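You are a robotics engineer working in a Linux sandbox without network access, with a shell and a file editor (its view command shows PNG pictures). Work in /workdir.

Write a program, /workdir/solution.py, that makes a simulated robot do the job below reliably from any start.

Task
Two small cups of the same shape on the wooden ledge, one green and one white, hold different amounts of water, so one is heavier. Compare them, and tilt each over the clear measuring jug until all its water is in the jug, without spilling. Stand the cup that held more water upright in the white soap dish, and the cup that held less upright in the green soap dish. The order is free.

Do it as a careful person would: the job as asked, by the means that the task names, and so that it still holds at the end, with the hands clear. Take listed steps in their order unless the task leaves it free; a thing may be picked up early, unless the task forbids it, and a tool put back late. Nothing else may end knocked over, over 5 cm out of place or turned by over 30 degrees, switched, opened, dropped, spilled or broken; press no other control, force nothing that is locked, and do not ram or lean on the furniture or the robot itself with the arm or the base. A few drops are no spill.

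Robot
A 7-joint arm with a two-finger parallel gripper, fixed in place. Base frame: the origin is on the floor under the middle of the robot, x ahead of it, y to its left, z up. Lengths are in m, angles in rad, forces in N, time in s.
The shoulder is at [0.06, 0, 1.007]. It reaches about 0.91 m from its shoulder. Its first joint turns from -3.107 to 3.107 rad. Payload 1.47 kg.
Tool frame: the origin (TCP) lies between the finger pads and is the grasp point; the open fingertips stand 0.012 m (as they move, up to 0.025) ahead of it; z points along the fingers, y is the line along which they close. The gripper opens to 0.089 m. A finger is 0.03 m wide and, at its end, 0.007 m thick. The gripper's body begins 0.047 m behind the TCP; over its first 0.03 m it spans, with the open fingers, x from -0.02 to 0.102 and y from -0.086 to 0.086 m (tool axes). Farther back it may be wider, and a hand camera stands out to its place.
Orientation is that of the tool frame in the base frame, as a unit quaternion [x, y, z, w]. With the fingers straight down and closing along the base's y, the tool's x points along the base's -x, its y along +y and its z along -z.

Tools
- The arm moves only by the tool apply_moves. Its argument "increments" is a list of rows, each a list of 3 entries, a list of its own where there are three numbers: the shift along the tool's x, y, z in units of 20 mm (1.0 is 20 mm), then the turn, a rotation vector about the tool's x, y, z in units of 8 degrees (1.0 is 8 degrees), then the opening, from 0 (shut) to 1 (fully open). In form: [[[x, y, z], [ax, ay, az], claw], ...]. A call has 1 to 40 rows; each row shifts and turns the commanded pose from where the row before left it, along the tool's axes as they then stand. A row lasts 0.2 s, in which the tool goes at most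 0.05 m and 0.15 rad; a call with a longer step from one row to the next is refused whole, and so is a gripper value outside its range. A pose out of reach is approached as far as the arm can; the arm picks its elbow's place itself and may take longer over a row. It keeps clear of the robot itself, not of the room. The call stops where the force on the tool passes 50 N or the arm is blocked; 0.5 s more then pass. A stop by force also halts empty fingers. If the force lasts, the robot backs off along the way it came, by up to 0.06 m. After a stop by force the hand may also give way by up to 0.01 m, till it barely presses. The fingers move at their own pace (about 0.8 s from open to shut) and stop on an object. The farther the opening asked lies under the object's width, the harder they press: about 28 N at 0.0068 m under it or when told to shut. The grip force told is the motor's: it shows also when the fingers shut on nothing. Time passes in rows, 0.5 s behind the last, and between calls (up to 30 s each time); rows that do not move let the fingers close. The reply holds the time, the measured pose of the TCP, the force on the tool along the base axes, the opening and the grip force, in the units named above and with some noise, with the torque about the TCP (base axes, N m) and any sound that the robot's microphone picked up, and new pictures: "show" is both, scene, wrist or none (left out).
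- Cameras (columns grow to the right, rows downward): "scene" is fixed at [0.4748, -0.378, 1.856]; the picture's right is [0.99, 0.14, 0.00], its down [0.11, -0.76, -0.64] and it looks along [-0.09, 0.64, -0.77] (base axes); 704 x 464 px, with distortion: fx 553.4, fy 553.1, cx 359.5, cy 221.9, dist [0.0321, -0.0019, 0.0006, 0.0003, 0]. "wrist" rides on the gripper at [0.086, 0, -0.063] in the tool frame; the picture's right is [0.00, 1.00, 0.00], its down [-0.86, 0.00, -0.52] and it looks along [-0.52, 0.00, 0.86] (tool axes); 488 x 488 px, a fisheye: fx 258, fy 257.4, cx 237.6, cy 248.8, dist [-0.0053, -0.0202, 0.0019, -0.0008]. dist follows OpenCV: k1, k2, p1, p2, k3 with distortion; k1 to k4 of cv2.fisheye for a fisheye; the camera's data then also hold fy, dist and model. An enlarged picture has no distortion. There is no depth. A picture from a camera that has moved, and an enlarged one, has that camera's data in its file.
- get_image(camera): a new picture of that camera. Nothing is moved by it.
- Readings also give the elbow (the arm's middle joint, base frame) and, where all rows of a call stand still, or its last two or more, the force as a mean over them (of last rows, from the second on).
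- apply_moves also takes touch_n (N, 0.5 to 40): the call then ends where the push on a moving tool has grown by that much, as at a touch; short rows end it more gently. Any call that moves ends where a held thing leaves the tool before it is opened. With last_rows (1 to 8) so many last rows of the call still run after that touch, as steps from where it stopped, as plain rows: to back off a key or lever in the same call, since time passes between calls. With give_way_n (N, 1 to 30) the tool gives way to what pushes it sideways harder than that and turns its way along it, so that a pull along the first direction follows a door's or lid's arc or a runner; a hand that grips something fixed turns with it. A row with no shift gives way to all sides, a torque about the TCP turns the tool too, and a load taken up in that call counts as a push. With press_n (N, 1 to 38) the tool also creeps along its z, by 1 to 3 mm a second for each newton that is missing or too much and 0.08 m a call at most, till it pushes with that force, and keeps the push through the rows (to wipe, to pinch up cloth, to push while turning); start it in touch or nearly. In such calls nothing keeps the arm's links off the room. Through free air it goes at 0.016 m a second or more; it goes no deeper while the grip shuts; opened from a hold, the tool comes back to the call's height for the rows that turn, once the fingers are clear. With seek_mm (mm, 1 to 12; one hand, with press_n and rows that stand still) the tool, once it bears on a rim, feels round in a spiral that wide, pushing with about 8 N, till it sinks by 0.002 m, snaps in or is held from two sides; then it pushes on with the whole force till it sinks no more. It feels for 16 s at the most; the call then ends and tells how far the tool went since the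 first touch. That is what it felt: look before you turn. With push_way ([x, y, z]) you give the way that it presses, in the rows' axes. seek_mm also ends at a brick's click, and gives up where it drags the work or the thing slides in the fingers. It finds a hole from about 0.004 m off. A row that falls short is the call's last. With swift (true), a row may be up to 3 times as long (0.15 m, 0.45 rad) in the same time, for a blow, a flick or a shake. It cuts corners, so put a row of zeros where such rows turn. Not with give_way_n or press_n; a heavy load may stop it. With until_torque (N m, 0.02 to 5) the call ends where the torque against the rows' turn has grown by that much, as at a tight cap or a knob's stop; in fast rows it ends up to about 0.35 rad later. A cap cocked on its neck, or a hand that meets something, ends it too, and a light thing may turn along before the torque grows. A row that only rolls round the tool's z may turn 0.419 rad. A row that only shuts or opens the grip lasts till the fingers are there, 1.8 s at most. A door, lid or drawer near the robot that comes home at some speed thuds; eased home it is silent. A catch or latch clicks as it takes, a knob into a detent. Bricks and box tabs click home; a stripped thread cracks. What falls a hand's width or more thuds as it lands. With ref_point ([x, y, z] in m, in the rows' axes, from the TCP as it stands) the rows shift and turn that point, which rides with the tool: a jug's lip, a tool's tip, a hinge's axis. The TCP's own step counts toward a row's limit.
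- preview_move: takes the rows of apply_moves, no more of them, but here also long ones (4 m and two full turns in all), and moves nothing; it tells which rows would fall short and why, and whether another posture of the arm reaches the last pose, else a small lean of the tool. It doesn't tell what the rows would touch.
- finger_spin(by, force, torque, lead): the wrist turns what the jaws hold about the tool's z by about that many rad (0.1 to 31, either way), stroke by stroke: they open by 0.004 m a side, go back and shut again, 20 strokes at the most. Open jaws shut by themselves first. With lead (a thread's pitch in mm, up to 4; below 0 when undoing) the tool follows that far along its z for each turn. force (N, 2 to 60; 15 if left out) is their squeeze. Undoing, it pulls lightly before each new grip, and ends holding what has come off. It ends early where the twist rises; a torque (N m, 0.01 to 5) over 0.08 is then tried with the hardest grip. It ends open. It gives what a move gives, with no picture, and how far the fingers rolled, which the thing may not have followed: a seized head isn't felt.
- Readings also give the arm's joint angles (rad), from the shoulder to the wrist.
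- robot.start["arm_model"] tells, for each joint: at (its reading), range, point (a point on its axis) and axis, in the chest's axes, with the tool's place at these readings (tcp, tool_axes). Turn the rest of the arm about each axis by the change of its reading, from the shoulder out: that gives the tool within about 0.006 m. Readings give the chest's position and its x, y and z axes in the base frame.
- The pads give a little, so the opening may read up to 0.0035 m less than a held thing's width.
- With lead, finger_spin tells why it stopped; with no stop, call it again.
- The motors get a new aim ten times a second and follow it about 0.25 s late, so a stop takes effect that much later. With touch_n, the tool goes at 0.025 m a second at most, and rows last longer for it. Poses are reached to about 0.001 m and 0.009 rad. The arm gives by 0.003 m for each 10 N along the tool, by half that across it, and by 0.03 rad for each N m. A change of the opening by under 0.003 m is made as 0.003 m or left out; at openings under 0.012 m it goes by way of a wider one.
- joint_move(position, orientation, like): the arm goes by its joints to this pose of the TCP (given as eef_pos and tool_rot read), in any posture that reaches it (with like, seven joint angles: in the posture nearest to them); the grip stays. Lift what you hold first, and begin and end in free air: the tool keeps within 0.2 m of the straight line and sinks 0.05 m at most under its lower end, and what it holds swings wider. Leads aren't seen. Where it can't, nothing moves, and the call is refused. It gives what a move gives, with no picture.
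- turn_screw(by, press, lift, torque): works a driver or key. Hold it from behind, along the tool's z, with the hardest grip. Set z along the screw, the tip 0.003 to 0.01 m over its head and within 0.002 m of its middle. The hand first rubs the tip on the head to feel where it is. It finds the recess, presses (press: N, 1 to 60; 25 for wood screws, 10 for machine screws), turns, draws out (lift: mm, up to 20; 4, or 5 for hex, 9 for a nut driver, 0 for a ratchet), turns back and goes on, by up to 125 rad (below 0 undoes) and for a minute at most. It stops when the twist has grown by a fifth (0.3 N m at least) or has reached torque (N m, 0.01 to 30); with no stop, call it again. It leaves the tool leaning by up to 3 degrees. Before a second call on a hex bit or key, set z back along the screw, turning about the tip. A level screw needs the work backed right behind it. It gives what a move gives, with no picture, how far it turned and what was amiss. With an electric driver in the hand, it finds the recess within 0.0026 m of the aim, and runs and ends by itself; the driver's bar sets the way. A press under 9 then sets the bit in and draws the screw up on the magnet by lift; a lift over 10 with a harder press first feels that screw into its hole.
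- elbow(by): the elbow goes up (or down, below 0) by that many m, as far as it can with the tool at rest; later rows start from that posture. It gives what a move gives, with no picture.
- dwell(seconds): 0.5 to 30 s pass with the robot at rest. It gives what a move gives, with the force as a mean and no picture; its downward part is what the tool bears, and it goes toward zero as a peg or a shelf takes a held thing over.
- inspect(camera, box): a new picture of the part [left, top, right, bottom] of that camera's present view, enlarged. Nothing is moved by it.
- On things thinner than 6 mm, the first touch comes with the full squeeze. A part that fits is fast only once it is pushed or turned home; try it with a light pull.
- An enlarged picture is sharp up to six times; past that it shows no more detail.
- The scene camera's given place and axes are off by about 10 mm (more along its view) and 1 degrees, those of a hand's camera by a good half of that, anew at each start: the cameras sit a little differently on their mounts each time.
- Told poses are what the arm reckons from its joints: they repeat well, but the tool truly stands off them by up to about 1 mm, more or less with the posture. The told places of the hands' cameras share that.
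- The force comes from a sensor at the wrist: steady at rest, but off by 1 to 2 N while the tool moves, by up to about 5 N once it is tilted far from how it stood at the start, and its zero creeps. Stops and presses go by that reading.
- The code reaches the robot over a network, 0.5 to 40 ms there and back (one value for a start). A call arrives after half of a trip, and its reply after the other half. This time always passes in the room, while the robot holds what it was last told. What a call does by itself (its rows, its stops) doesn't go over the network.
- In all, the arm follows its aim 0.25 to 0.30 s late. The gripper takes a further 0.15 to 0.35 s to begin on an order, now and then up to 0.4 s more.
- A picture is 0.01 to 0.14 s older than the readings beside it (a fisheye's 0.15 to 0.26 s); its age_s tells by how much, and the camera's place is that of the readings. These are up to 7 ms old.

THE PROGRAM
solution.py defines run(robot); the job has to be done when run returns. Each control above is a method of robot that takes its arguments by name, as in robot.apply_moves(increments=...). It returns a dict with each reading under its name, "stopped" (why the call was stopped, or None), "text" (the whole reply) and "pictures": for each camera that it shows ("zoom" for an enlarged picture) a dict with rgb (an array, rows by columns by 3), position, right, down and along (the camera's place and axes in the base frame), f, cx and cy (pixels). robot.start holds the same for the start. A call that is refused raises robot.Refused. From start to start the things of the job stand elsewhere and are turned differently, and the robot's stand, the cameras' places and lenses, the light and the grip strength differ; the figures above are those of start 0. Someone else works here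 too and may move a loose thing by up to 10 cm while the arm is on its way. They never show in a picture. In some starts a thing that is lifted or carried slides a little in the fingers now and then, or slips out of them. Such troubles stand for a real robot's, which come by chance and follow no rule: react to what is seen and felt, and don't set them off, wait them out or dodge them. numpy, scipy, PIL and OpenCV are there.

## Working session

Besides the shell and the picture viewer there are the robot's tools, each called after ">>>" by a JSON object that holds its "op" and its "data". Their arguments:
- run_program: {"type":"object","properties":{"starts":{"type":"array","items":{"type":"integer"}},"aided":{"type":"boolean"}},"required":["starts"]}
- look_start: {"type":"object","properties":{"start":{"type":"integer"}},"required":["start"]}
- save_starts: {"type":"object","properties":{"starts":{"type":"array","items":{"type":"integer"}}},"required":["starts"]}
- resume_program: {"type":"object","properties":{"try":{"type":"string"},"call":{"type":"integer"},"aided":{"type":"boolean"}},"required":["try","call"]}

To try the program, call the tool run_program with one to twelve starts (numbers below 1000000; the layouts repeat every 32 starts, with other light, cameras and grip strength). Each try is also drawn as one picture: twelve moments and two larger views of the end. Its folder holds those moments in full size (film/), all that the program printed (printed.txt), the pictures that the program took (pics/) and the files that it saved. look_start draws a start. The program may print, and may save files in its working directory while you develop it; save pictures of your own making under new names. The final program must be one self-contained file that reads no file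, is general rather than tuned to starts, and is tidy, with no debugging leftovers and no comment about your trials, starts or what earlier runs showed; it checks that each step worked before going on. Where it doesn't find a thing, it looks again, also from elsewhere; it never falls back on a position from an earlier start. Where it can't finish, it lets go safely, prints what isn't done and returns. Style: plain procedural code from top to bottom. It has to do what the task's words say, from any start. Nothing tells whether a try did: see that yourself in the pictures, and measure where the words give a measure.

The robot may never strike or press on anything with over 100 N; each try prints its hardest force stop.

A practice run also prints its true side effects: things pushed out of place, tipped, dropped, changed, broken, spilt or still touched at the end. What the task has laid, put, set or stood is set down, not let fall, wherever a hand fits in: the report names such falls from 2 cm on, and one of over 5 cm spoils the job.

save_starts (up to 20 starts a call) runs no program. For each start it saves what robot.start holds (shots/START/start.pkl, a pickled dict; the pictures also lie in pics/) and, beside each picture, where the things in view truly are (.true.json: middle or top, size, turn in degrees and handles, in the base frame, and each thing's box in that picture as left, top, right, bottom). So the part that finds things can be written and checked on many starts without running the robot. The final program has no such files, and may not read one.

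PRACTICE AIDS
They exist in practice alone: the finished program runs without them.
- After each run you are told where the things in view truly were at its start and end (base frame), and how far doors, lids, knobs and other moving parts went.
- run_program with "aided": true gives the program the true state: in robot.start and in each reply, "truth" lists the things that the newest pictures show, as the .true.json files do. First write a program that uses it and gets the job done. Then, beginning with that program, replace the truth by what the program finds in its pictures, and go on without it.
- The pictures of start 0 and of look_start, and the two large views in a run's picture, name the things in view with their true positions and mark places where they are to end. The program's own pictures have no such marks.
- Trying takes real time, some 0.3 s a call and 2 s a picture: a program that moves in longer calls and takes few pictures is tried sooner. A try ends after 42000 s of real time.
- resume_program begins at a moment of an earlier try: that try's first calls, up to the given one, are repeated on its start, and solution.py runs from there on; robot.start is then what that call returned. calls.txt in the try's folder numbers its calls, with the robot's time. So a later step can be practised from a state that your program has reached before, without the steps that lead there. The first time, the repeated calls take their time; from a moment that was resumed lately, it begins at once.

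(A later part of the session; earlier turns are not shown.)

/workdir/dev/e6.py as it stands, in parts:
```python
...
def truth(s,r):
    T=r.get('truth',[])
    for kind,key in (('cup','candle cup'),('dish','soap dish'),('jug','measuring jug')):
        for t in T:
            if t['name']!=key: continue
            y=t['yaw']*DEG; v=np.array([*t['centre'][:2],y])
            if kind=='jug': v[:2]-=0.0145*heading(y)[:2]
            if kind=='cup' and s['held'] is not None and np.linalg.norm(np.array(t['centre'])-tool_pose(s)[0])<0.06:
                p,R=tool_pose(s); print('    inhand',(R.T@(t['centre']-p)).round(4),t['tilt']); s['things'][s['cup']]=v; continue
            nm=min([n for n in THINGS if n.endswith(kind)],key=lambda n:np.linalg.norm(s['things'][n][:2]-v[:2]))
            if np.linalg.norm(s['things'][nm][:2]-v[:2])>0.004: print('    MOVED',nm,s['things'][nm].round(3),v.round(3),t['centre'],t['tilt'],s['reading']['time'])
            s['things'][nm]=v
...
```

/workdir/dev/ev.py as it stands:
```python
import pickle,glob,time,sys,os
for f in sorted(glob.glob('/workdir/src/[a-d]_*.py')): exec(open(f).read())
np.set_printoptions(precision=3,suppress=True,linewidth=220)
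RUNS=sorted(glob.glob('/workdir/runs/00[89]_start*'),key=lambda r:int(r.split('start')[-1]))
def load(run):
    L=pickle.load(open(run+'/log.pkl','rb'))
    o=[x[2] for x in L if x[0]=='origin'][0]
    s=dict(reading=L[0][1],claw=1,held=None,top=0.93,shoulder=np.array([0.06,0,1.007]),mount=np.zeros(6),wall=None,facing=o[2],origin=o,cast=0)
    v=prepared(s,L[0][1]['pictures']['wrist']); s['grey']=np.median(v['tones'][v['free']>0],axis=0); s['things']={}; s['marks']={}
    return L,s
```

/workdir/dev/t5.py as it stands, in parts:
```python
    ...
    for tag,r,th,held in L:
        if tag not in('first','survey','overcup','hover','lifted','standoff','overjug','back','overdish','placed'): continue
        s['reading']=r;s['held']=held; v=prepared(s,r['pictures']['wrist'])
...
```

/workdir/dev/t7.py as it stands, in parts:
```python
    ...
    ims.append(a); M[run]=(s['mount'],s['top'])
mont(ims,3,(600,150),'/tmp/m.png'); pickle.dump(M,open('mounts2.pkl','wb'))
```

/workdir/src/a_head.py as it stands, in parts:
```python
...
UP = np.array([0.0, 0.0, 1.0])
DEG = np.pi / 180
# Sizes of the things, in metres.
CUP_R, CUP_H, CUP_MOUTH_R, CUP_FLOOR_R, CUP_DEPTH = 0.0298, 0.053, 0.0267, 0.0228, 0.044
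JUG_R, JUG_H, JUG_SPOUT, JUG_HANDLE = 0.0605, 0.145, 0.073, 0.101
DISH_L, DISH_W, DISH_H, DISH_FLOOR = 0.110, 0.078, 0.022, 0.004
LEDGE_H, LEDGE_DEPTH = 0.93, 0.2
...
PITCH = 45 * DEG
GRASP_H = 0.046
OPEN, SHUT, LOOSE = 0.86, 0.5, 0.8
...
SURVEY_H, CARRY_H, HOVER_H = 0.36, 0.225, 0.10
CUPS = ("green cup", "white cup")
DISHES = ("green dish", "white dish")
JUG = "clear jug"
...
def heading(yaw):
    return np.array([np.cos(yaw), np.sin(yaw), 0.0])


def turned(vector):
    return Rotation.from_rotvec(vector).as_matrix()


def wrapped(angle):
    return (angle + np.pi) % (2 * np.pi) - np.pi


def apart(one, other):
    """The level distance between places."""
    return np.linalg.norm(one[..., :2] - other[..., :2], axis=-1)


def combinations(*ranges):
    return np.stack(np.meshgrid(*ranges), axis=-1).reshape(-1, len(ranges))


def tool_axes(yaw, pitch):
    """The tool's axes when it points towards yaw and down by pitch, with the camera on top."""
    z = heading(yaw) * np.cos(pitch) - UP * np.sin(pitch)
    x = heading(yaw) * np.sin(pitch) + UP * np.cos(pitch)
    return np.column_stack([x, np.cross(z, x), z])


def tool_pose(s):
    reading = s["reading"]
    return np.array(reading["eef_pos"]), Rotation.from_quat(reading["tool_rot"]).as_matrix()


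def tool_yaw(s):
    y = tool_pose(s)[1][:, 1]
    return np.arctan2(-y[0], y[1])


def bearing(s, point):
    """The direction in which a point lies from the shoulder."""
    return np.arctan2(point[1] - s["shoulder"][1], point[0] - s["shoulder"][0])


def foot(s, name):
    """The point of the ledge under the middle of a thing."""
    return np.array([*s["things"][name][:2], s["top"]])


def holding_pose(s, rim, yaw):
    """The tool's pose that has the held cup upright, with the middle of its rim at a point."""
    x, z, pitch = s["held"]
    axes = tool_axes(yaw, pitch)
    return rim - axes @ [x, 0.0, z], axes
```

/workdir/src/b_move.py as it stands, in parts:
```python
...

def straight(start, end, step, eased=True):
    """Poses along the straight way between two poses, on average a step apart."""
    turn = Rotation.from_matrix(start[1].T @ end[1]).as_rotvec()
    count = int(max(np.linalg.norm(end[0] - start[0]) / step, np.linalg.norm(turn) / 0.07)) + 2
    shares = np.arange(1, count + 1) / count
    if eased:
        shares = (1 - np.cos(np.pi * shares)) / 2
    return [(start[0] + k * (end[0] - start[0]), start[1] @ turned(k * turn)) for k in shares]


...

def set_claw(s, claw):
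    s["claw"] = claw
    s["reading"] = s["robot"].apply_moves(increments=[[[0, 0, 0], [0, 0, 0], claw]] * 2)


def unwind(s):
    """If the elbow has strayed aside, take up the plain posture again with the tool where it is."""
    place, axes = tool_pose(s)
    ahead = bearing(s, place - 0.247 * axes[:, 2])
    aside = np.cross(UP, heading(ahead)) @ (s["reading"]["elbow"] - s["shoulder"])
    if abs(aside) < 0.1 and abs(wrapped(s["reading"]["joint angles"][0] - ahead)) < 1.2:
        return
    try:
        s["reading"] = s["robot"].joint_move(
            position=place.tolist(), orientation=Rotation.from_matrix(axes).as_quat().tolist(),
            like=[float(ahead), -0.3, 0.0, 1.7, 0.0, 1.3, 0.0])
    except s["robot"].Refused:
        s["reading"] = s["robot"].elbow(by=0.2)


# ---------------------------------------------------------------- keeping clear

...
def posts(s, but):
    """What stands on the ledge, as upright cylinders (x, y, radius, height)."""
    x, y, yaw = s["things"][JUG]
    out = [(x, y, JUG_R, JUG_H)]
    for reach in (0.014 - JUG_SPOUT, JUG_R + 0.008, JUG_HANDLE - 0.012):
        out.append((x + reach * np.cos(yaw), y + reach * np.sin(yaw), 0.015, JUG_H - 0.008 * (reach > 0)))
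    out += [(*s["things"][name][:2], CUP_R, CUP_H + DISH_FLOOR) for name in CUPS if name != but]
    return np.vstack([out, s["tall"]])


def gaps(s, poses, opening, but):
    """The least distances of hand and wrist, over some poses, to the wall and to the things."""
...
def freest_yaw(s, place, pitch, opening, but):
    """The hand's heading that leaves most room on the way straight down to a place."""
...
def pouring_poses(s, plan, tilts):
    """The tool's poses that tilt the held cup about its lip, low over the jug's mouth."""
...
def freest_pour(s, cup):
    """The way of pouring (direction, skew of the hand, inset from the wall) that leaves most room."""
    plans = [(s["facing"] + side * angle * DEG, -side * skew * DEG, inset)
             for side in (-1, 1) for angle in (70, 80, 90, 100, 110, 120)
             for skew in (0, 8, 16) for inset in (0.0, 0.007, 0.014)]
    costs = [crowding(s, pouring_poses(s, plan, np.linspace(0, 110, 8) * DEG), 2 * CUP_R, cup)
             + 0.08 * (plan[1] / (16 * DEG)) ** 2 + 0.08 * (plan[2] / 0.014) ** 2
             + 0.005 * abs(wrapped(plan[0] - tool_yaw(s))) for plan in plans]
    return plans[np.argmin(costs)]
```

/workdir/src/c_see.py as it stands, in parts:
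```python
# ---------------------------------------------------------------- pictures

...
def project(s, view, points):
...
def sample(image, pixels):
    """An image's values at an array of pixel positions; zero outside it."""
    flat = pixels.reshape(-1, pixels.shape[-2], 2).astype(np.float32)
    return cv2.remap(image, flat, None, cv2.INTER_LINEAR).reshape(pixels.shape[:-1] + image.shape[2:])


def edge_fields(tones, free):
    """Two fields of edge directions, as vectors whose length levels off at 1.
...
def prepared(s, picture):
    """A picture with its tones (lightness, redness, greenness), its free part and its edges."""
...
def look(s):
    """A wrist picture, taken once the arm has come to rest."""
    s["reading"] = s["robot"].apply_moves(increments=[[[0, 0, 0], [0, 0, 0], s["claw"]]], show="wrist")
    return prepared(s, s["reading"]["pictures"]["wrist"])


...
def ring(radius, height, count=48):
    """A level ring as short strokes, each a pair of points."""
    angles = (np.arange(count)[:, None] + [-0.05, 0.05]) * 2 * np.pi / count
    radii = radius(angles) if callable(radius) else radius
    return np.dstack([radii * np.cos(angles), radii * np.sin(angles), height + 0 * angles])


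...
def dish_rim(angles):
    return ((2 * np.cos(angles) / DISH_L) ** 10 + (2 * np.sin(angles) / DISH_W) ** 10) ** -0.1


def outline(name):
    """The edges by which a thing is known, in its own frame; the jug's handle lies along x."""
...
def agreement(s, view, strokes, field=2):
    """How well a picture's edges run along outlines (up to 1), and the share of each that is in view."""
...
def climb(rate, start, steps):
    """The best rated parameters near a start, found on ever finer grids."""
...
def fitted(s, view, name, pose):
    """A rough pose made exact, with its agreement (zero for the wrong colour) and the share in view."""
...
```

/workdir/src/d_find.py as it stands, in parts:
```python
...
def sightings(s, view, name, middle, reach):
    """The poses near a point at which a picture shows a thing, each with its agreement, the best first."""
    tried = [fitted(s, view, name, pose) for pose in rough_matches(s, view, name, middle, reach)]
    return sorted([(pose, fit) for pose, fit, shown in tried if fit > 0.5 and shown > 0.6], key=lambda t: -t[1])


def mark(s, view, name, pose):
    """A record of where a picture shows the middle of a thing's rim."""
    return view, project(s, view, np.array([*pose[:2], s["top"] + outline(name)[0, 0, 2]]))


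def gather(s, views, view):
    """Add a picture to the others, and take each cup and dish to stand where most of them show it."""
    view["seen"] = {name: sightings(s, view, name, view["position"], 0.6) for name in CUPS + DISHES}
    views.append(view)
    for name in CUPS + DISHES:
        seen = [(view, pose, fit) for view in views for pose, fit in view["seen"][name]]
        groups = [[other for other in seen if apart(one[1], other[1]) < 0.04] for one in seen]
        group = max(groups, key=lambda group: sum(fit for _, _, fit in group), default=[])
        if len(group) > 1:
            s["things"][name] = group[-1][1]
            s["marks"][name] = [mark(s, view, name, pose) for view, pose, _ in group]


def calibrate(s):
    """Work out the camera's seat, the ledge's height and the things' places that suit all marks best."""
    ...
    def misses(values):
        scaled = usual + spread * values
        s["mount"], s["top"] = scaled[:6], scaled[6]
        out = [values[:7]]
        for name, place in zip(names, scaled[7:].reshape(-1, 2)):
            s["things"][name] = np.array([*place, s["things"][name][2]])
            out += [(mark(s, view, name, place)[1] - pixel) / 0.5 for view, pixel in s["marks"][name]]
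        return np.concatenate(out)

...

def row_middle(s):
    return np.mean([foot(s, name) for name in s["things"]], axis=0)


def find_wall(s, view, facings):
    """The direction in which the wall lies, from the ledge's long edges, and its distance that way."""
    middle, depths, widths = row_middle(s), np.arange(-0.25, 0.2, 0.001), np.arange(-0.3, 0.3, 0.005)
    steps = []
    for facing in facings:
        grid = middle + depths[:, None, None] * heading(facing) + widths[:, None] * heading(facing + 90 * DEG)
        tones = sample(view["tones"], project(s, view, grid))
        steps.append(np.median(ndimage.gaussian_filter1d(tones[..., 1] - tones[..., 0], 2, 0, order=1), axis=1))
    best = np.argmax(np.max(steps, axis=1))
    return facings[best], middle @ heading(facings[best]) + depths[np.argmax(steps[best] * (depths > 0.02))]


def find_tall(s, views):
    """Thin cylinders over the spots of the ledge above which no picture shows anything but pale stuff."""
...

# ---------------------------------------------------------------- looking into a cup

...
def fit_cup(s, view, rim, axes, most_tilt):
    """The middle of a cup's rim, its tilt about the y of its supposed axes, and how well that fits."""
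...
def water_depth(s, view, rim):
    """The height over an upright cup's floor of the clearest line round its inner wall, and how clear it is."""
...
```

```bash
cd /workdir && python3 - <<'E'
s=open('src/c_see.py').read()
s=s.replace("** 10 + (2 * np.sin(angles) / DISH_W) ** 10) ** -0.1","** 8 + (2 * np.sin(angles) / DISH_W) ** 8) ** -0.125")
open('src/c_see.py','w').write(s)
s=open('src/a_head.py').read().replace("0.110, 0.078","0.110, 0.079"); open('src/a_head.py','w').write(s)
s=open('src/d_find.py').read()
a=s.index('        tones = sample(view["tones"], project(s, view, grid))'); b=s.index('    best = np.argmax(np.max(steps')
s=s[:a]+'''        pixels = project(s, view, grid)
        slopes = ndimage.gaussian_filter1d(sample(view["tones"], pixels) @ [-1, 1, 0], 2, axis=0, order=1)
        steps.append(np.median(slopes * sample(view["free"], pixels), axis=1))
'''+s[b:]
open('src/d_find.py','w').write(s)
E
cd dev; cat > t9.py <<'E'
exec(open('ev.py').read())
M=pickle.load(open('mounts2.pkl','rb')); Z=[]
for run in RUNS:
    L,s=load(run); s['mount'],s['top']=M[run]; print(run[-7:])
    for i,(tag,r,th,held) in enumerate(L):
        if tag=='zoom':
            s['reading']=L[i-1][1]; P=L[i-1][2][th]; v=prepared(s,r['pictures']['zoom']); A=turned(tool_yaw(s)*UP); P=np.array([*P[:2],s['top']+CUP_H]); t0=time.time()
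            rim,t,f=fit_cup(s,v,P,A,0); print('  ',th,((rim-P)@A*1000).round(1),f.round(2),np.round(water_depth(s,v,rim),4).tolist(),round(time.time()-t0,1))
        if tag in('lifted','back','overdish') and r['opening']>0.05:
            s['reading']=r; s['held']=held; v=prepared(s,r['pictures']['wrist']); v['free'][:]=1; v['edges']=edge_fields(v['tones'],v['free'])
            p,R=tool_pose(s); A=turned(tool_yaw(s)*UP); P=p+R@[held[0],0,held[1]]
            rim,t,f=fit_cup(s,v,P,A,30*DEG); T=min([t for t in r['truth'] if t['name']=='candle cup'],key=lambda t:np.linalg.norm(t['centre']-p))
            c=rim-A@turned([0,t,0])@[0,0,0.0265]
            print('      ',tag,((rim-P)@A*1000).round(1),round(t/DEG,1),f.round(2),'true tilt',T['tilt'],'err',((c-T['centre'])@A*1000).round(1),np.round(water_depth(s,v,rim),4).tolist())
E
python3 t9.py
```

```text
_start1
   green cup [-0.   0.9  2. ] 0.72 [0.026, 13.0073] 0.3
       lifted [-1.8  0.1  0.2] -0.8 0.73 true tilt 0 err [-0.8  0.6  0.3] [0.026, 10.8397]
       back [-1.5  0.4 -0.4] 0.2 0.69 true tilt 0 err [-1.9  1.  -0.1] [-0.0025, 9.6631]
       overdish [-1.6  0.4 -0.7] -0.1 0.7 true tilt 0 err [-1.4  1.4 -0.5] [-0.0025, 14.1907]
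   white cup [-1.2  1.   1.4] 0.57 [0.0115, 7.3956] 0.2
       lifted [-3.3  0.2 -0.6] -0.6 0.66 true tilt 0 err [-1.5  0.6 -0.4] [0.012, 3.6507]
       back [-3.3  0.1 -1.1] -0.3 0.63 true tilt 1 err [-1.6  0.7 -0.1] [-0.0015, 12.8667]
       overdish [-3.1 -0.2 -1.3] -0.5 0.65 true tilt 0 err [-0.3  0.8 -1.1] [-0.002, 15.6857]
_start2
   green cup [-0.4  1.6  0.4] 0.72 [0.026, 8.9444] 0.2
       lifted [-1.2  0.2 -1. ] -1.4 0.71 true tilt 0 err [-0.8  1.  -0.7] [0.0265, 10.408]
       back [2.1 1.1 0.1] 11.6 0.54 true tilt 12 err [-0.3  0.8 -2.8] [0.037, 1.4004]
       overdish [4.7 1.6 5.2] 7.0 0.55 true tilt 10 err [ 0.5  1.4 -3.9] [0.029, 1.4429]
   white cup [ 0.2 -0.5  0.3] 0.64 [0.0135, 7.4509] 0.2
       lifted [-0.3  0.7 -1.7] -1.4 0.62 true tilt 0 err [-0.1  0.5 -1.9] [0.0145, 4.4382]
       back [-0.2  0.1 -1.4] -0.3 0.69 true tilt 0 err [-0.9  0.6 -1. ] [-0.002, 3.5728]
       overdish [-0.3 -0.  -2.1] 0.4 0.55 true tilt 0 err [-1.5  0.6 -1.6] [-0.0025, 14.8961]
_start3
   green cup [-0.9  3.3  1. ] 0.75 [0.0275, 18.162] 0.2
       lifted [-1.4  1.9 -1.1] -0.8 0.71 true tilt 0 err [-1.1  2.5 -1.7] [0.028, 20.4258]
       back [-1.1  1.9 -1.5] 1.4 0.6 true tilt 0 err [-1.1  1.1 -1.7] [-0.0025, 6.2188]
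       overdish [-1.6  2.  -1.1] 0.9 0.63 true tilt 0 err [-1.8  1.3 -1. ] [-0.002, 6.8649]
   white cup [-0.   1.1  1.1] 0.63 [0.012, 9.0931] 0.2
       lifted [-0.9  2.4 -1.9] -1.3 0.61 true tilt 0 err [ 0.3  1.1 -1.5] [0.0125, 5.7421]
       back [-0.9  2.5 -2.1] -1.4 0.6 true tilt 0 err [ 0.8  1.5 -2. ] [-0.002, 5.7692]
       overdish [-0.9  2.  -2. ] 1.0 0.6 true tilt 0 err [-1.8  1.  -0.9] [-0.003, 17.6011]
_start4
   green cup [ 0.5  0.7 -0.2] 0.72 [0.022, 10.8375] 0.3
       lifted [-0.4  1.4 -0.7] -0.9 0.72 true tilt 0 err [ 0.4  1.3 -1.2] [0.0215, 10.1671]
       back [-0.2  1.5 -1.5] 0.5 0.67 true tilt 0 err [ 0.7  1.6 -1.9] [-0.0025, 7.91]
       overdish [ 0.5  1.7 -1.5] 0.7 0.61 true tilt 1 err [-0.   1.1 -2.3] [-0.0025, 11.2625]
   white cup [ 1.   1.6 -0.5] 0.61 [0.013, 6.6932] 0.2
       lifted [-0.   1.6 -2.1] -0.7 0.68 true tilt 0 err [ 0.9  1.7 -1.5] [0.0135, 3.6498]
       back [ 0.3  1.6 -2.1] 3.6 0.67 true tilt 3 err [-0.2  1.3 -1.1] [0.002, 1.4752]
       overdish [ 1.6  2.5 -3.5] 4.8 0.58 true tilt 4 err [ 0.6  1.9 -3.2] [-0.002, 1.6941]
_start5
   green cup [1.  0.9 0.6] 0.7 [0.0255, 14.6916] 0.2
       lifted [0.2 1.  0.4] -0.1 0.68 true tilt 0 err [0.5 0.3 0.1] [0.026, 12.8053]
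       back [ 1.5  0.7 -1.7] 2.0 0.54 true tilt 1 err [ 1.1  1.1 -2.1] [-0.0025, 4.4149]
       overdish [-0.2  1.1 -0.1] 0.6 0.66 true tilt 0 err [-0.6  1.3 -0.6] [-0.002, 7.3543]
   white cup [0.3 0.9 0.4] 0.61 [0.015, 5.741] 0.2
       lifted [ 2.2  1.3 -6.2] -20.5 0.49 true tilt 20 err [ 3.9 -0.8 -3.2] [0.0305, 1.6627]
       back [ 1.6  2.1 -5.2] -17.5 0.46 true tilt 20 err [ 1.9  0.4 -2.3] [0.026, 1.9925]
       overdish [ 0.2  1.6 -2.4] -17.3 0.59 true tilt 20 err [ 0.6 -0.1 -0.3] [0.0315, 2.201]
_start6
   green cup [ 1.7  1.9 -1.1] 0.71 [0.028, 12.0312] 0.2
       lifted [ 0.9  1.3 -2.7] 0.2 0.68 true tilt 1 err [ 0.6  1.1 -2.3] [0.029, 11.0085]
       back [ 2.5  1.4 -5.6] 2.6 0.55 true tilt 1 err [ 1.5  1.7 -5. ] [-0.0025, 2.8427]
       overdish [ 2.9  1.3 -5.8] 3.1 0.54 true tilt 2 err [ 1.5  1.6 -4.6] [0.004, 2.4057]
   white cup [ 1.3  2.  -1.5] 0.6 [0.011, 7.6236] 0.3
_start7
   green cup [1.  1.3 0.7] 0.72 [0.0285, 16.1357] 0.2
       lifted [3.9 1.3 1.5] 11.6 0.61 true tilt 3 err [-1.9  1.3  0.7] [0.0245, 10.2363]
       back [ 3.6  2.1 -1.8] 3.7 0.49 true tilt 2 err [ 0.7  1.9 -3.3] [0.0, 1.6616]
       overdish [10.1  3.2 -3.1] 10.4 0.47 true tilt 9 err [ 2.  2. -5.] [0.0265, 1.359]
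   white cup [1.4 1.9 0.4] 0.65 [0.0105, 7.8787] 0.2
       lifted [ 2.5  1.5 -1.6] -0.1 0.6 true tilt 0 err [ 1.   1.7 -2.2] [0.011, 3.6187]
       back [ 4.6  2.6 -2. ] 3.5 0.48 true tilt 3 err [ 0.6  1.6 -3.1] [0.0015, 1.624]
       overdish [ 5.7  2.1 -0.9] 6.1 0.51 true tilt 6 err [-0.   1.2 -2.3] [0.019, 1.3979]
_start8
   green cup [ 1.1  0.4 -1.9] 0.72 [0.021, 9.8822] 0.2
       lifted [ 0.6  1.1 -1.5] -0.2 0.71 true tilt 0 err [ 0.3  0.5 -2.1] [0.022, 10.0412]
       back [ 1.6  1.2 -2.1] 0.3 0.61 true tilt 1 err [-0.8  1.9 -1.2] [-0.0025, 7.1837]
       overdish [ 0.6  1.1 -1. ] -0.3 0.67 true tilt 1 err [ 1.3  1.8 -1.7] [-0.002, 6.9362]
   white cup [ 0.9  3.6 -3. ] 0.59 [0.015, 5.8962] 0.2
       lifted [-0.1  0.6 -5. ] -22.4 0.62 true tilt 23 err [ 1.5  1.7 -2.7] [0.0375, 2.7048]
       back [ 1.   1.4 -6.4] -22.7 0.54 true tilt 24 err [ 2.8  0.9 -3.2] [0.0365, 3.3313]
       overdish [ 0.8  0.9 -8.5] -22.7 0.54 true tilt 23 err [ 3.4  2.5 -6.5] [0.0365, 1.8745]
_start9
   green cup [ 1.8 -1.  -3.7] 0.74 [0.023, 9.3787] 0.2
       lifted [ 1.1 -1.8 -2.6] -1.1 0.71 true tilt 0 err [ 1.4 -2.  -2.8] [0.024, 12.6192]
       back [ 2.8 -1.6 -4.9] 1.8 0.58 true tilt 0 err [ 2.1 -1.8 -5.4] [-0.003, 4.7719]
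       overdish [ 1.7 -1.4 -3.4] 1.0 0.64 true tilt 0 err [ 1.1 -1.1 -4. ] [-0.003, 10.4751]
   white cup [ 1.3 -0.5 -4.2] 0.62 [0.0125, 7.2706] 0.2
       lifted [ 1.  -1.  -3.1] -0.6 0.66 true tilt 0 err [ 1.  -1.4 -4. ] [0.013, 5.7278]
       back [ 0.8 -1.  -3. ] 0.3 0.63 true tilt 0 err [ 0.9 -0.9 -3.6] [-0.002, 4.69]
       overdish [ 1.1 -1.1 -3.1] 0.6 0.63 true tilt 0 err [ 1.3 -1.1 -3.4] [-0.0025, 19.3471]
start12
   green cup [0.2 2.6 1.8] 0.69 [0.0275, 11.5438] 0.2
       lifted [-1.   2.1 -1.3] 0.0 0.65 true tilt 0 err [-0.9  1.8 -1.5] [0.027, 13.2839]
       back [-1.1  2.7 -2.1] 0.1 0.6 true tilt 1 err [-2.2  2.4 -2.7] [-0.0025, 7.4308]
       overdish [ 0.3  3.1 -4.9] 1.4 0.52 true tilt 0 err [ 0.4  3.1 -5.4] [-0.0025, 5.1535]
   white cup [-0.8  2.7  1.5] 0.64 [0.015, 6.2198] 0.2
       lifted [-1.1  2.5 -2. ] -0.5 0.66 true tilt 0 err [-1.   2.2 -2.4] [0.0155, 4.8763]
       back [-0.6  2.  -2.2] 0.1 0.67 true tilt 0 err [-1.2  1.7 -1.8] [-0.002, 5.4415]
       overdish [-0.8  2.2 -2.5] 0.1 0.62 true tilt 0 err [-0.2  2.2 -2.9] [-0.002, 6.7561]
start15
   green cup [ 3.2  1.8 -0.4] 0.73 [0.0235, 14.6457] 0.2
       lifted [1.8 1.  0.2] -0.7 0.75 true tilt 0 err [ 3.2  1.7 -0.2] [0.0235, 18.8765]
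       back [ 1.7  0.8 -0.6] 0.9 0.71 true tilt 0 err [ 1.1  1.7 -0.8] [-0.003, 8.6511]
       overdish [ 2.7  0.9 -0.7] 1.4 0.73 true tilt 1 err [ 2.3  0.9 -1. ] [-0.0015, 13.3551]
   white cup [ 2.4  2.  -1.1] 0.72 [0.014, 6.5505] 0.2
       lifted [ 6.4  1.8 -3.6] 3.8 0.6 true tilt 19 err [-2.5  3.3 -3.6] [0.029, 1.54]
       back [ 3.7  1.1 -1.8] -17.7 0.62 true tilt 18 err [ 2.3  2.7 -0.3] [0.035, 3.3432]
       overdish [ 4.9  0.8 -2.4] -14.2 0.65 true tilt 17 err [ 2.4  2.9 -2.5] [0.0365, 4.2316]
```

```bash
cd /workdir && python3 - <<'E'
s=open('src/a_head.py').read()
s=s.replace("0.0267, 0.0228, 0.044","0.0267, 0.0226, 0.046")
a=s.index('def tool_yaw'); b=s.index('def bearing')
s=s[:a]+'''def tool_angles(s, axes):
    """The yaw (within half a turn of the wall's direction) and the pitch of the tool with these axes."""
    yaw = s["facing"] + wrapped(np.arctan2(-axes[0, 1], axes[1, 1]) - s["facing"])
    return np.array([yaw, np.arctan2(-axes[2, 2], axes[2, 0])])


'''+s[b:]
s=s.replace('''def holding_pose''','''def row_middle(s):
    return np.mean([foot(s, name) for name in s["things"]], axis=0)


def off_wall(s, place, room):
    """A place, drawn back as far as it takes to leave some room to the wall."""
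    ahead = heading(s["facing"])
    return place - max(place @ ahead + room - s["wall"], 0) * ahead


def holding_pose''')
open('src/a_head.py','w').write(s)

s=open('src/b_move.py').read()
s=s.replace("0.005 * abs(wrapped(plan[0] - tool_yaw(s)))","0.005 * abs(plan[0] - tool_angles(s, tool_pose(s)[1])[0])")
a=s.index('def straight'); b=s.index('def set_claw')
s=s[:a]+'''def shares(count, eased=True):
    """The shares of a way that are done after each of a little more than so many rows."""
    even = np.linspace(0, 1, int(count) + 3)[1:]
    return (1 - np.cos(np.pi * even)) / 2 if eased else even


def straight(start, end, step, eased=True):
    """Poses along the straight way between two poses, on average a step apart."""
    turn = Rotation.from_matrix(start[1].T @ end[1]).as_rotvec()
    count = max(np.linalg.norm(end[0] - start[0]) / step, np.linalg.norm(turn) / 0.07)
    return [(start[0] + k * (end[0] - start[0]), start[1] @ turned(k * turn)) for k in shares(count, eased)]


def go(s, place, axes, step=0.015, **options):
    path = straight(tool_pose(s), (place, axes), step, eased="touch_n" not in options)
    return follow(s, path, **options)


def rise(s):
    """Go up to the carrying height; once over the cups, also draw back from the wall."""
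    place, axes = tool_pose(s)
    for height, room in ((HOVER_H, 0), (CARRY_H, WALL_ROOM)):
        if place[2] < s["top"] + height - 0.01:
            go(s, off_wall(s, np.array([*place[:2], s["top"] + height]), room), axes, 0.01)


'''+s[b:]
s=s.replace("if abs(aside) < 0.1 and","if abs(aside) < 0.13 and")
s=s.replace('''# ---------------------------------------------------------------- keeping clear''','''def travel(s, place, axes):
    """Go to a pose high over the things, the fingers' line level and the wrist on the room's side."""
    for _ in range(2):
        here, axes_here = tool_pose(s)
        angles = tool_angles(s, axes_here)
        swing = tool_angles(s, axes) - angles
        count = max(np.linalg.norm(place - here) / (0.013 if s["laden"] else 0.02), np.linalg.norm(swing) / 0.07)
        arrived = follow(s, [(here + k * (place - here), tool_axes(*angles + k * swing)) for k in shares(count)])
        if s["reading"]["stopped"]:
            return False
        if not s["laden"]:
            unwind(s)
        if arrived:
            return True
    return False


# ---------------------------------------------------------------- keeping clear''')
open('src/b_move.py','w').write(s)

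s=open('src/d_find.py').read()
a=s.index('def row_middle'); b=s.index('def find_wall'); s=s[:a]+s[b:]
a=s.index('def mark'); b=s.index('def gather')
s=s[:a]+'''def mark(s, view, base, offsets):
    """A record of where a picture shows some points of a thing, given as offsets from its foot."""
    return view, offsets, project(s, view, base + offsets)


'''+s[b:]
s=s.replace('''            s["marks"][name] = [mark(s, view, name, pose) for view, pose, _ in group]''','''            s["marks"][name] = [mark(s, view, [*pose[:2], s["top"]], outline(name)[:1, 0] * UP)
                                for view, pose, _ in group]''')
s=s.replace('''            out += [(mark(s, view, name, place)[1] - pixel) / 0.5 for view, pixel in s["marks"][name]]''','''            out += [np.ravel(project(s, view, foot(s, name) + offsets) - pixels) / view["f"] / 0.002
                    for view, offsets, pixels in s["marks"][name]]''')
a=s.index('# ---------------------------------------------------------------- looking into a cup')
s=s[:a]+'''def survey(s):
    """Turn the camera up and find the things, the wall and whatever else stands tall on the ledge."""
    views, first = [], prepared(s, s["reading"]["pictures"]["wrist"])
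    tones = first["tones"][first["free"] > 0]
    s["grey"] = np.median(tones[tones[:, 0] > np.percentile(tones[:, 0], 80)], axis=0)
    gather(s, views, first)

    start = tool_pose(s)
    for share in (1, 0.5, 0, -0.5):
        here, yaw = tool_pose(s), share * bearing(s, start[0])
        there = np.array([*s["shoulder"][:2], start[0][2]]) + 0.35 * heading(yaw), tool_axes(yaw, 65 * DEG)
        halfway = (here[0] + there[0]) / 2, here[1] @ turned(-s["reading"]["joint angles"][6] / 2 * UP)
        follow(s, straight(here, halfway, 0.02, False) + straight(halfway, there, 0.02, False))
        gather(s, views, look(s))
        if s["things"]:
            break
    else:
        return False
    s["facing"], s["wall"] = find_wall(s, views[-1], bearing(s, row_middle(s)) + np.arange(-80, 80, 1.5) * DEG)

    for aside in (0, 0.05, -0.05):
        for side in (0, 1, -1, 0):
            place = row_middle(s) + (aside + 0.15 * side) * heading(s["facing"] + 90 * DEG)
            place = off_wall(s, place + SURVEY_H * UP, LEDGE_DEPTH - 0.01)
            travel(s, place, tool_axes(s["facing"] + 40 * side * DEG, (50 if side else 75) * DEG))
            gather(s, views, look(s))
            calibrate(s)
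            if not side:
                s["facing"], s["wall"] = find_wall(s, views[-1], s["facing"] + np.arange(-15, 15, 0.25) * DEG)
        jugs = sightings(s, views[-1], JUG, views[-1]["position"], 0.15)
        if jugs and len(s["things"]) == len(CUPS + DISHES):
            s["things"][JUG] = jugs[0][0]
            s["middle"], s["tall"] = row_middle(s), find_tall(s, views)
            return True
    return False


# ---------------------------------------------------------------- finding things again

def still_there(s, view, name):
    """Whether a picture shows a thing, or the part of it that can be in view, where it was last found."""
    _, fit, shown = fitted(s, view, name, s["things"][name])
    return fit > 0.55 and shown > 0.1


def lookout(s, point):
    """A pose high over the ledge from which a point is seen past the fingers and what they hold."""
    left = heading(s["facing"] + 90 * DEG)
    aside = (point - s["middle"]) @ left
    if s["held"] is None:
        yaw, pitch, back = s["facing"], 65 * DEG, 0.07
    else:
        yaw, pitch, back = s["facing"] + np.copysign(55 * DEG, aside), s["held"][2], 0.12
    place = point - back * heading(yaw) + SURVEY_H * UP
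    aside = (place - s["middle"]) @ left
    return off_wall(s, place + (np.clip(aside, -0.2, 0.2) - aside) * left, 0.12), tool_axes(yaw, pitch)


def find(s, *names):
    """Look for things from above, from further places if need be, and note where all in view stand now."""
    missing = list(names)
    for aside in (0, 0.03, -0.1, 0.1, 0.25, -0.25):
        travel(s, *lookout(s, foot(s, missing[0]) + aside * heading(s["facing"] + 90 * DEG)))
        view = look(s)
        for name in s["things"]:
            for pose, _ in sightings(s, view, name, view["position"], 0.13 if name == JUG else 0.3)[:1]:
                if apart(pose, s["things"][name]) > 0.007:
                    s["things"][name] = pose
                    s["marks"].pop(name, None)
                if name in missing:
                    missing.remove(name)
        if not missing:
            return True
    print("Not found:", ", ".join(missing))
    return False


# ---------------------------------------------------------------- looking into a cup

def close_up(s, view, rim):
    """An enlarged picture of what lies round a cup's rim."""
    pixels = project(s, view, rim + ring(1.5 * CUP_R, 0)[:, 0]).clip(0, np.array(view["free"].shape[::-1]) - 1)
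    box = np.concatenate([pixels.min(axis=0), pixels.max(axis=0)]).astype(int).tolist()
    return prepared(s, s["robot"].inspect(camera="wrist", box=box)["pictures"]["zoom"])


def inner_radius(depth):
    return CUP_FLOOR_R + (CUP_MOUTH_R - CUP_FLOOR_R) * depth / CUP_DEPTH


def fit_cup(s, view, rim, most_tilt=0.0, water=0.0):
    """The middle of a cup's rim, its axes (tilted about the fingers' line at most) and how well the rim fits."""
    axes = turned(tool_angles(s, tool_pose(s)[1])[0] * UP)
    lip = np.vstack([ring(CUP_R, -0.001, 32), ring((CUP_R + CUP_MOUTH_R) / 2, 0, 32), ring(CUP_MOUTH_R, -0.001, 32)])
    whole = np.vstack([lip, ring(CUP_FLOOR_R, -CUP_DEPTH)])

    def rate(tried, strokes=whole):
        tilts = axes @ turned(tried[:, 3:] * [0, 1, 0])
        lines = np.einsum("pij,nkj->pnki", tilts, strokes, optimize=True)
        if water and strokes is whole:
            surfaces = ring(inner_radius(water), 0) + (water - CUP_DEPTH) * tilts[:, None, None, :, 2]
            lines = np.hstack([lines, surfaces])
        return agreement(s, view, lines + (rim + tried[:, :3] @ axes.T)[:, None, None])[0]

    tried = combinations(np.linspace(-0.009, 0.009, 31), np.linspace(-0.0048, 0.0048, 17),
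                         np.linspace(-0.015, 0.009, 17), [0.0])
    tried = tried[np.argmax(rate(tried, lip))] + combinations(
        np.linspace(-0.003, 0.003, 13), [-0.0006, 0, 0.0006], np.linspace(-0.0045, 0.0045, 7),
        np.arange(-most_tilt, most_tilt + 0.01, 1.5 * DEG))
    best = climb(rate, tried[np.argmax(rate(tried))], (0.0002, 0.0002, 0.0005, min(most_tilt, 0.5 * DEG)))
    return rim + axes @ best[:3], axes @ turned([0, best[3], 0]), rate(best[None], lip)[0]


def water_depth(s, view, rim, axes):
    """The height over a cup's floor of the clearest line round its inner wall; None if there is none."""
    depths = np.arange(-0.003, CUP_DEPTH - 0.005, 0.0005)
    wall = rim + np.array([ring(inner_radius(depth), depth - CUP_DEPTH, 128)[:, 0] for depth in depths]) @ axes.T
    slopes = ndimage.gaussian_filter(sample(view["tones"], project(s, view, wall)), (2, 3, 0), order=(1, 0, 0),
                                     mode=("nearest", "wrap", "nearest"))
    lines = np.median(np.linalg.norm(slopes, axis=2), axis=1)
    return depths[np.argmax(lines)] if lines.max() > 2.5 * np.median(lines) else None


'''
open('src/d_find.py','w').write(s)
s=open('src/b_move.py').read().replace('return np.vstack([out, s["tall"]])','return np.array(out + s["tall"])'); open('src/b_move.py','w').write(s)
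E
cat > src/e_job.py <<'E'
# ---------------------------------------------------------------- the steps of the job

def hover_over(s, cup):
    """Bring the open hand just over a cup, and measure the cup's exact place and the depth of its water."""
    s["claw"] = OPEN
    for _ in range(4):
        rise(s)
        if not find(s, JUG, cup):
            return False
        base = foot(s, cup)
        axes = tool_axes(freest_yaw(s, base + GRASP_H * UP, PITCH, OPEN * SPAN, cup), PITCH)
        if not (travel(s, off_wall(s, base + CARRY_H * UP, WALL_ROOM), axes)
                and go(s, base + HOVER_H * UP, axes, 0.005, touch_n=5)):
            continue
        view = look(s)
        if not still_there(s, view, cup):
            continue
        view = close_up(s, view, base + CUP_H * UP)
        rim, upright, fit = fit_cup(s, view, base + CUP_H * UP)
        if fit < 0.35:
            continue
        s["things"][cup][:2] = rim[:2]
        s["water"][cup] = water_depth(s, view, rim, upright)
        if cup in s["marks"]:
            s["marks"][cup].append(mark(s, view, rim - CUP_H * UP, ring(CUP_R, CUP_H, 4)[:, 0]))
            calibrate(s)
        return True
    return False


def compare(s):
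    """Look into both cups; give them in the order less water, more water, or None if that stays unclear."""
    for _ in range(3):
        if not all(hover_over(s, cup) for cup in CUPS):
            return None
        depths = [s["water"][cup] for cup in CUPS]
        if None not in depths and abs(depths[0] - depths[1]) > 0.001:
            print(", ".join(f"{cup}: {1000 * s['water'][cup]:.0f} mm of water" for cup in CUPS))
            return sorted(CUPS, key=s["water"].get)
    return None


def holding(s, cup):
    """Whether the cup is still between the fingers; if not, it is to be looked for under the hand."""
    if s["held"] is not None and s["reading"]["opening"] < SHUT * SPAN + 0.004:
        s["held"], s["laden"] = None, False
        s["things"][cup][:2] = tool_pose(s)[0][:2]
        print(f"The {cup} is no longer in the fingers.")
    return s["held"] is not None


def check_grip(s, cup):
    """Measure how the held cup sits in the fingers; give the wrist picture and the depth of the water."""
    view, (place, axes) = look(s), tool_pose(s)
    rim = place + axes @ [s["held"][0], 0, s["held"][1]]
    near = close_up(s, view, rim)
    rim, cup_axes, fit = fit_cup(s, near, rim, 24 * DEG, s["water"][cup])
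    if fit < 0.3:
        return view, None
    (x, _, z), up = axes.T @ (rim - place), axes.T @ cup_axes[:, 2]
    s["held"] = np.array([x, z, np.arctan2(-up[2], up[0])])
    return view, water_depth(s, near, rim, cup_axes)


def pick_up(s, cup):
    """Take a cup by its sides and lift it to the carrying height."""
    place, axes = tool_pose(s)
    if np.linalg.norm(foot(s, cup) + HOVER_H * UP - place) > 0.008 and not hover_over(s, cup):
        return False
    base, axes = foot(s, cup), tool_pose(s)[1]
    place = base + GRASP_H * UP
    if not (go(s, base + HOVER_H * UP, axes) and go(s, place, axes, 0.005, touch_n=4)
            and still_there(s, look(s), cup)):
        return False
    s["marks"].pop(cup, None)
    set_claw(s, SHUT)
    if abs(s["reading"]["opening"] - 2 * CUP_R) > 0.008:
        set_claw(s, OPEN)
        return False
    x, _, z = axes.T @ UP * (CUP_H - GRASP_H)
    s["held"], s["laden"], s["home"] = np.array([x, z, PITCH]), cup not in s["poured"], base
    if go(s, off_wall(s, place + 0.008 * UP, CUP_R + 0.014), axes, 0.004):
        go(s, off_wall(s, base + CARRY_H * UP, WALL_ROOM), axes, 0.01)
    if holding(s, cup):
        check_grip(s, cup)
    return holding(s, cup)


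def pour(s, cup):
    """Tilt the held cup over the jug, in one brisk turn about its lip, till it is seen to be empty."""
    tilts, confirmed = np.linspace(0, 108, 19) * DEG, False
    for _ in range(4):
        rise(s)
        plan = freest_pour(s, cup)
        arrived = travel(s, *pouring_poses(s, plan, tilts)[0])
        if not holding(s, cup):
            return False
        if not arrived:
            continue
        view, _ = check_grip(s, cup)
        if not (confirmed or still_there(s, view, JUG)):
            before = foot(s, JUG)
            if not (find(s, JUG) and holding(s, cup)):
                return False
            confirmed = apart(before, foot(s, JUG)) == 0
            continue
        poses = pouring_poses(s, plan, tilts)
        tipped = go(s, *poses[0]) and follow(s, poses + [poses[-1]] * 12)
        reached = np.argmax([np.sum(axes * tool_pose(s)[1]) for _, axes in poses])
        follow(s, poses[reached::-1])
        if tipped:
            s["water"][cup], s["laden"] = 0.0, False
        if not holding(s, cup):
            return False
        depth = check_grip(s, cup)[1]
        if tipped and (depth is None or depth < 0.003):
            s["poured"].add(cup)
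            return True
    return False


def set_down(s, cup, spot):
    """Lower the held cup onto a spot just under it, and let go if it is felt to stand there."""
    place, axes = holding_pose(s, spot + CUP_H * UP, tool_angles(s, tool_pose(s)[1])[0])
    if go(s, place + 0.028 * UP, axes, 0.005, touch_n=5):
        go(s, place - 0.012 * UP, axes, 0.003, touch_n=3)
    if not (holding(s, cup) and s["reading"]["stopped"] and tool_pose(s)[0][2] < place[2] + 0.008):
        return False
    set_claw(s, LOOSE)
    s["held"], s["laden"] = None, False
    s["things"][cup][:2] = spot[:2]
    rise(s)
    return True


def carry_over(s, cup, spot):
    """Bring the held cup, upright, a little way over a spot."""
    rise(s)
    yaw = freest_yaw(s, spot + GRASP_H * UP, s["held"][2], LOOSE * SPAN, cup)
    place, axes = holding_pose(s, spot + (CUP_H + 0.05) * UP, yaw)
    high = off_wall(s, np.array([*place[:2], s["top"] + CARRY_H]), WALL_ROOM)
    return travel(s, high, axes) and go(s, place, axes, 0.005, touch_n=5)


def put_in(s, cup, dish):
    """Stand the held cup in the middle of a dish."""
    confirmed = False
    for _ in range(4):
        spot = foot(s, dish) + DISH_FLOOR * UP
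        if holding(s, cup) and carry_over(s, cup, spot) and holding(s, cup):
            view, _ = check_grip(s, cup)
            if (confirmed or still_there(s, view, dish)) and set_down(s, cup, spot):
                return True
        rise(s)
        if not (holding(s, cup) and find(s, dish)):
            return False
        confirmed = apart(spot, foot(s, dish)) == 0
    return False


def put_back(s, cup):
    """If a cup is still held, stand it where it was taken from."""
    for _ in range(3):
        if holding(s, cup) and carry_over(s, cup, s["home"]) and holding(s, cup):
            check_grip(s, cup)
            set_down(s, cup, s["home"])
    if holding(s, cup):
        place, axes = tool_pose(s)
        go(s, np.array([*place[:2], s["top"] + GRASP_H]), axes, 0.004, touch_n=3)
        set_claw(s, LOOSE)
        s["held"], s["laden"] = None, False
    rise(s)


def stands_in(s, cup, dish):
    """Whether a fresh picture shows the cup's rim level over the floor of the dish."""
    if not find(s, dish, cup):
        return False
    offset = turned(-s["things"][dish][2] * UP) @ (foot(s, cup) - foot(s, dish))
    return abs(offset[0]) < DISH_L / 2 - CUP_R and abs(offset[1]) < DISH_W / 2 - CUP_R + 0.003


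def serve(s, cup, dish):
    """Empty a cup into the jug and stand it in a dish, taking it up anew where a step fails."""
    for _ in range(5):
        if pick_up(s, cup) and (cup in s["poured"] or pour(s, cup)):
            put_in(s, cup, dish)
        put_back(s, cup)
        if cup in s["poured"] and stands_in(s, cup, dish):
            return True
    return False


def run(robot):
    start = robot.start
    s = dict(robot=robot, reading=start, claw=OPEN,
             shoulder=np.add(start["chest position"], start["arm_model"]["point"][0]),
             mount=np.zeros(6), marks={},
             top=LEDGE_H, facing=0.0, wall=None, things={},
             held=None, laden=False, water={}, poured=set())
    if not survey(s):
        print("Nothing is done: the cups, the dishes and the jug were not all found.")
        return
    order = compare(s)
    if order is None:
        rise(s)
        print("Nothing is done: the water in the cups could not be compared.")
        return
    goals = dict(zip(order, ("green dish", "white dish")))
    for cup in CUPS[::-1]:
        serve(s, cup, goals[cup])
    for cup in CUPS:
        if cup not in s["poured"]:
            print(f"Not done: the {cup} is neither emptied into the jug nor in the {goals[cup]}.")
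        elif stands_in(s, cup, goals[cup]) or serve(s, cup, goals[cup]):
            print(f"The {cup} is emptied into the jug and stands in the {goals[cup]}.")
        else:
            print(f"Not done: the {cup} is emptied, but does not stand in the {goals[cup]}.")
E
cat > dev/wrap.py <<'E'


# ======== development only
import pickle, sys, traceback, time as _time
_LOG=[]; _OUT=open('out.txt','w',buffering=1); _D=[0]
np.set_printoptions(precision=3,suppress=True,linewidth=200)
def _p(*a): print('  '*_D[0],*a,file=_OUT)
def _short(v):
    if isinstance(v,dict): return '{}'
    if isinstance(v,(tuple,list)): return '('+','.join(_short(x) for x in v[:6])+')'
    if isinstance(v,np.ndarray): return '' if v.ndim>1 else str(v)
    if isinstance(v,float): return '%.4g'%v
    return str(v)
def _trace(name,enter=True):
    f=globals()[name]
    def g(s,*a,**k):
        if enter: _p('>',name,_short(a),'t',s['reading']['time'])
        _D[0]+=1
        try: r=f(s,*a,**k)
        finally: _D[0]-=1
        extra=''
        if name=='check_grip' and s['held'] is not None:
            extra='held %s %.1f'%((s['held'][:2]*1000).round(1),s['held'][2]/DEG)
            for t in s['reading'].get('truth',[]):
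                if t['name']=='candle cup' and np.linalg.norm(t['centre']-tool_pose(s)[0])<0.06: extra+=' TRUE tilt %s pitch %.1f %s'%(t['tilt'],tool_angles(s,tool_pose(s)[1])[1]/DEG,(tool_pose(s)[1].T@(t['centre']-tool_pose(s)[0])*1000).round(1))
        if name in('survey','hover_over'): extra='mount %s top %.4f wall %.3f facing %.1f'%((s['mount']*1000).round(1),s['top'],s['wall'],s['facing']/DEG)
        if name in('survey','find'): extra+=' '+str({k[:7]:_short(v) for k,v in s['things'].items()})
        if name=='still_there': extra=_short(fitted(s,*a,s['things'][a[1]]))
        if name=='freest_yaw': extra='yaw %.0f gaps %s'%((r-s['facing'])/DEG,gaps(s,[(np.array([*a[0][:2],h]),tool_axes(r,a[1])) for h in np.linspace(a[0][2],s['top']+CARRY_H,8)],a[2],a[3]))
        if name=='freest_pour': extra='way %.0f gaps %s'%((r[0]-s['facing'])/DEG,gaps(s,pouring_poses(s,r,np.linspace(0,110,8)*DEG),0.06,a[0]))
        _p('<',name,'' if enter else _short(a),_short(r),extra); return r
    globals()[name]=g
for _n in 'survey hover_over find pick_up pour set_down put_in stands_in serve'.split(): _trace(_n)
for _n in 'check_grip still_there fit_cup water_depth freest_yaw freest_pour'.split(): _trace(_n,False)
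_follow=follow
def follow(s,path,**o):
    ok=_follow(s,path,**o); r=s['reading']
    if not ok: _p('SHORT',r['time'],((tool_pose(s)[0]-path[-1][0])*1000).round(1),(r['stopped'] or '')[:90],r['opening'],r['contact_force'],'' if r['stopped'] else r['joint angles'])
    if 'sound' in r['text']: _p('SOUND',[l for l in r['text'].splitlines() if 'sound' in l])
    return ok
_unwind=unwind
def unwind(s):
    r=s['reading']; _unwind(s)
    if s['reading'] is not r: _p('UNWIND',r['joint angles'],'->',s['reading']['joint angles'],s['reading']['stopped'])
_prepared=prepared
def prepared(s,picture):
    st={k:(dict((a,np.copy(b)) for a,b in v.items()) if k=='things' else dict(v) if k=='water' else v) for k,v in s.items() if k not in('robot','marks','reading')}
    st['reading']={k:v for k,v in s['reading'].items() if k!='pictures'}
    _LOG.append(([f.name for f in traceback.extract_stack()[-7:-1] if f.name!='g'],st,picture)); return _prepared(s,picture)
_run=run
def run(robot):
    try: _run(robot)
    except Exception: traceback.print_exc(file=_OUT); print('CRASH',traceback.format_exc()[-600:])
    pickle.dump(_LOG,open('log.pkl','wb')); _p('cpu',_time.process_time())
E
cat src/*.py dev/wrap.py > solution.py; python3 -m pyflakes solution.py 2>/dev/null | head; python3 -c "import ast;ast.parse(open('/workdir/solution.py').read())"; df -h /workdir | tail -1
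```

```text
/dev/vda        252G  2.1G   80G   3% /
```

>>> {"op": "run_program", "data": {"starts": [0,8], "aided": true}}

```text
start 0: the program ran to its end; ended at 56 s after 14 calls; force stops 0; side effects: none; picture: runs/010_start0/film.png
truly, at the start (base frame, m): candle cup middle [0.53, 0.132, 0.956], turned 104.0 degrees; measuring jug middle [0.45, 0.268, 1.002], turned -147.0 degrees; soap dish middle [0.643, 0.064, 0.941], turned 45.0 degrees; candle cup middle [0.368, 0.384, 0.956], turned 162.0 degrees; soap dish middle [0.275, 0.472, 0.941], turned 161.0 degrees; toilet roll middle [0.127, 0.52, 1.172], turned -25.0 degrees; toilet roll middle [0.13, 0.547, 1.075], turned 25.0 degrees; air freshener can middle [0.219, 0.593, 1.075], turned 105.0 degrees
truly, at the end (base frame, m): candle cup middle [0.53, 0.132, 0.956], turned 104.0 degrees; measuring jug middle [0.45, 0.268, 1.002], turned -147.0 degrees; soap dish middle [0.643, 0.064, 0.941], turned 45.0 degrees; candle cup middle [0.368, 0.384, 0.956], turned 162.0 degrees; soap dish middle [0.275, 0.472, 0.941], turned 161.0 degrees; toilet roll middle [0.127, 0.52, 1.172], turned -25.0 degrees; toilet roll middle [0.13, 0.547, 1.075], turned 25.0 degrees; air freshener can middle [0.219, 0.593, 1.075], turned 105.0 degrees
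Nothing is done: the cups, the dishes and the jug were not all found.

start 8: the program ran to its end; ended at 59 s after 15 calls; force stops 0; side effects: none; picture: runs/010_start8/film.png
truly, at the start (base frame, m): candle cup middle [0.364, -0.346, 0.956], turned -102.0 degrees; measuring jug middle [0.476, -0.252, 1.002], turned -46.0 degrees; soap dish middle [0.276, -0.431, 0.941], turned -45.0 degrees; candle cup middle [0.624, -0.196, 0.956], turned -55.0 degrees; soap dish middle [0.653, -0.027, 0.941], turned 74.0 degrees; toilet roll middle [0.732, 0.086, 1.172], turned -115.0 degrees
truly, at the end (base frame, m): candle cup middle [0.364, -0.346, 0.956], turned -102.0 degrees; measuring jug middle [0.476, -0.252, 1.002], turned -46.0 degrees; soap dish middle [0.276, -0.431, 0.941], turned -45.0 degrees; candle cup middle [0.624, -0.196, 0.956], turned -55.0 degrees; soap dish middle [0.653, -0.027, 0.941], turned 74.0 degrees; toilet roll middle [0.732, 0.086, 1.172], turned -115.0 degrees; toilet roll middle [0.759, 0.083, 1.075], turned -65.0 degrees
Nothing is done: the cups, the dishes and the jug were not all found.
```

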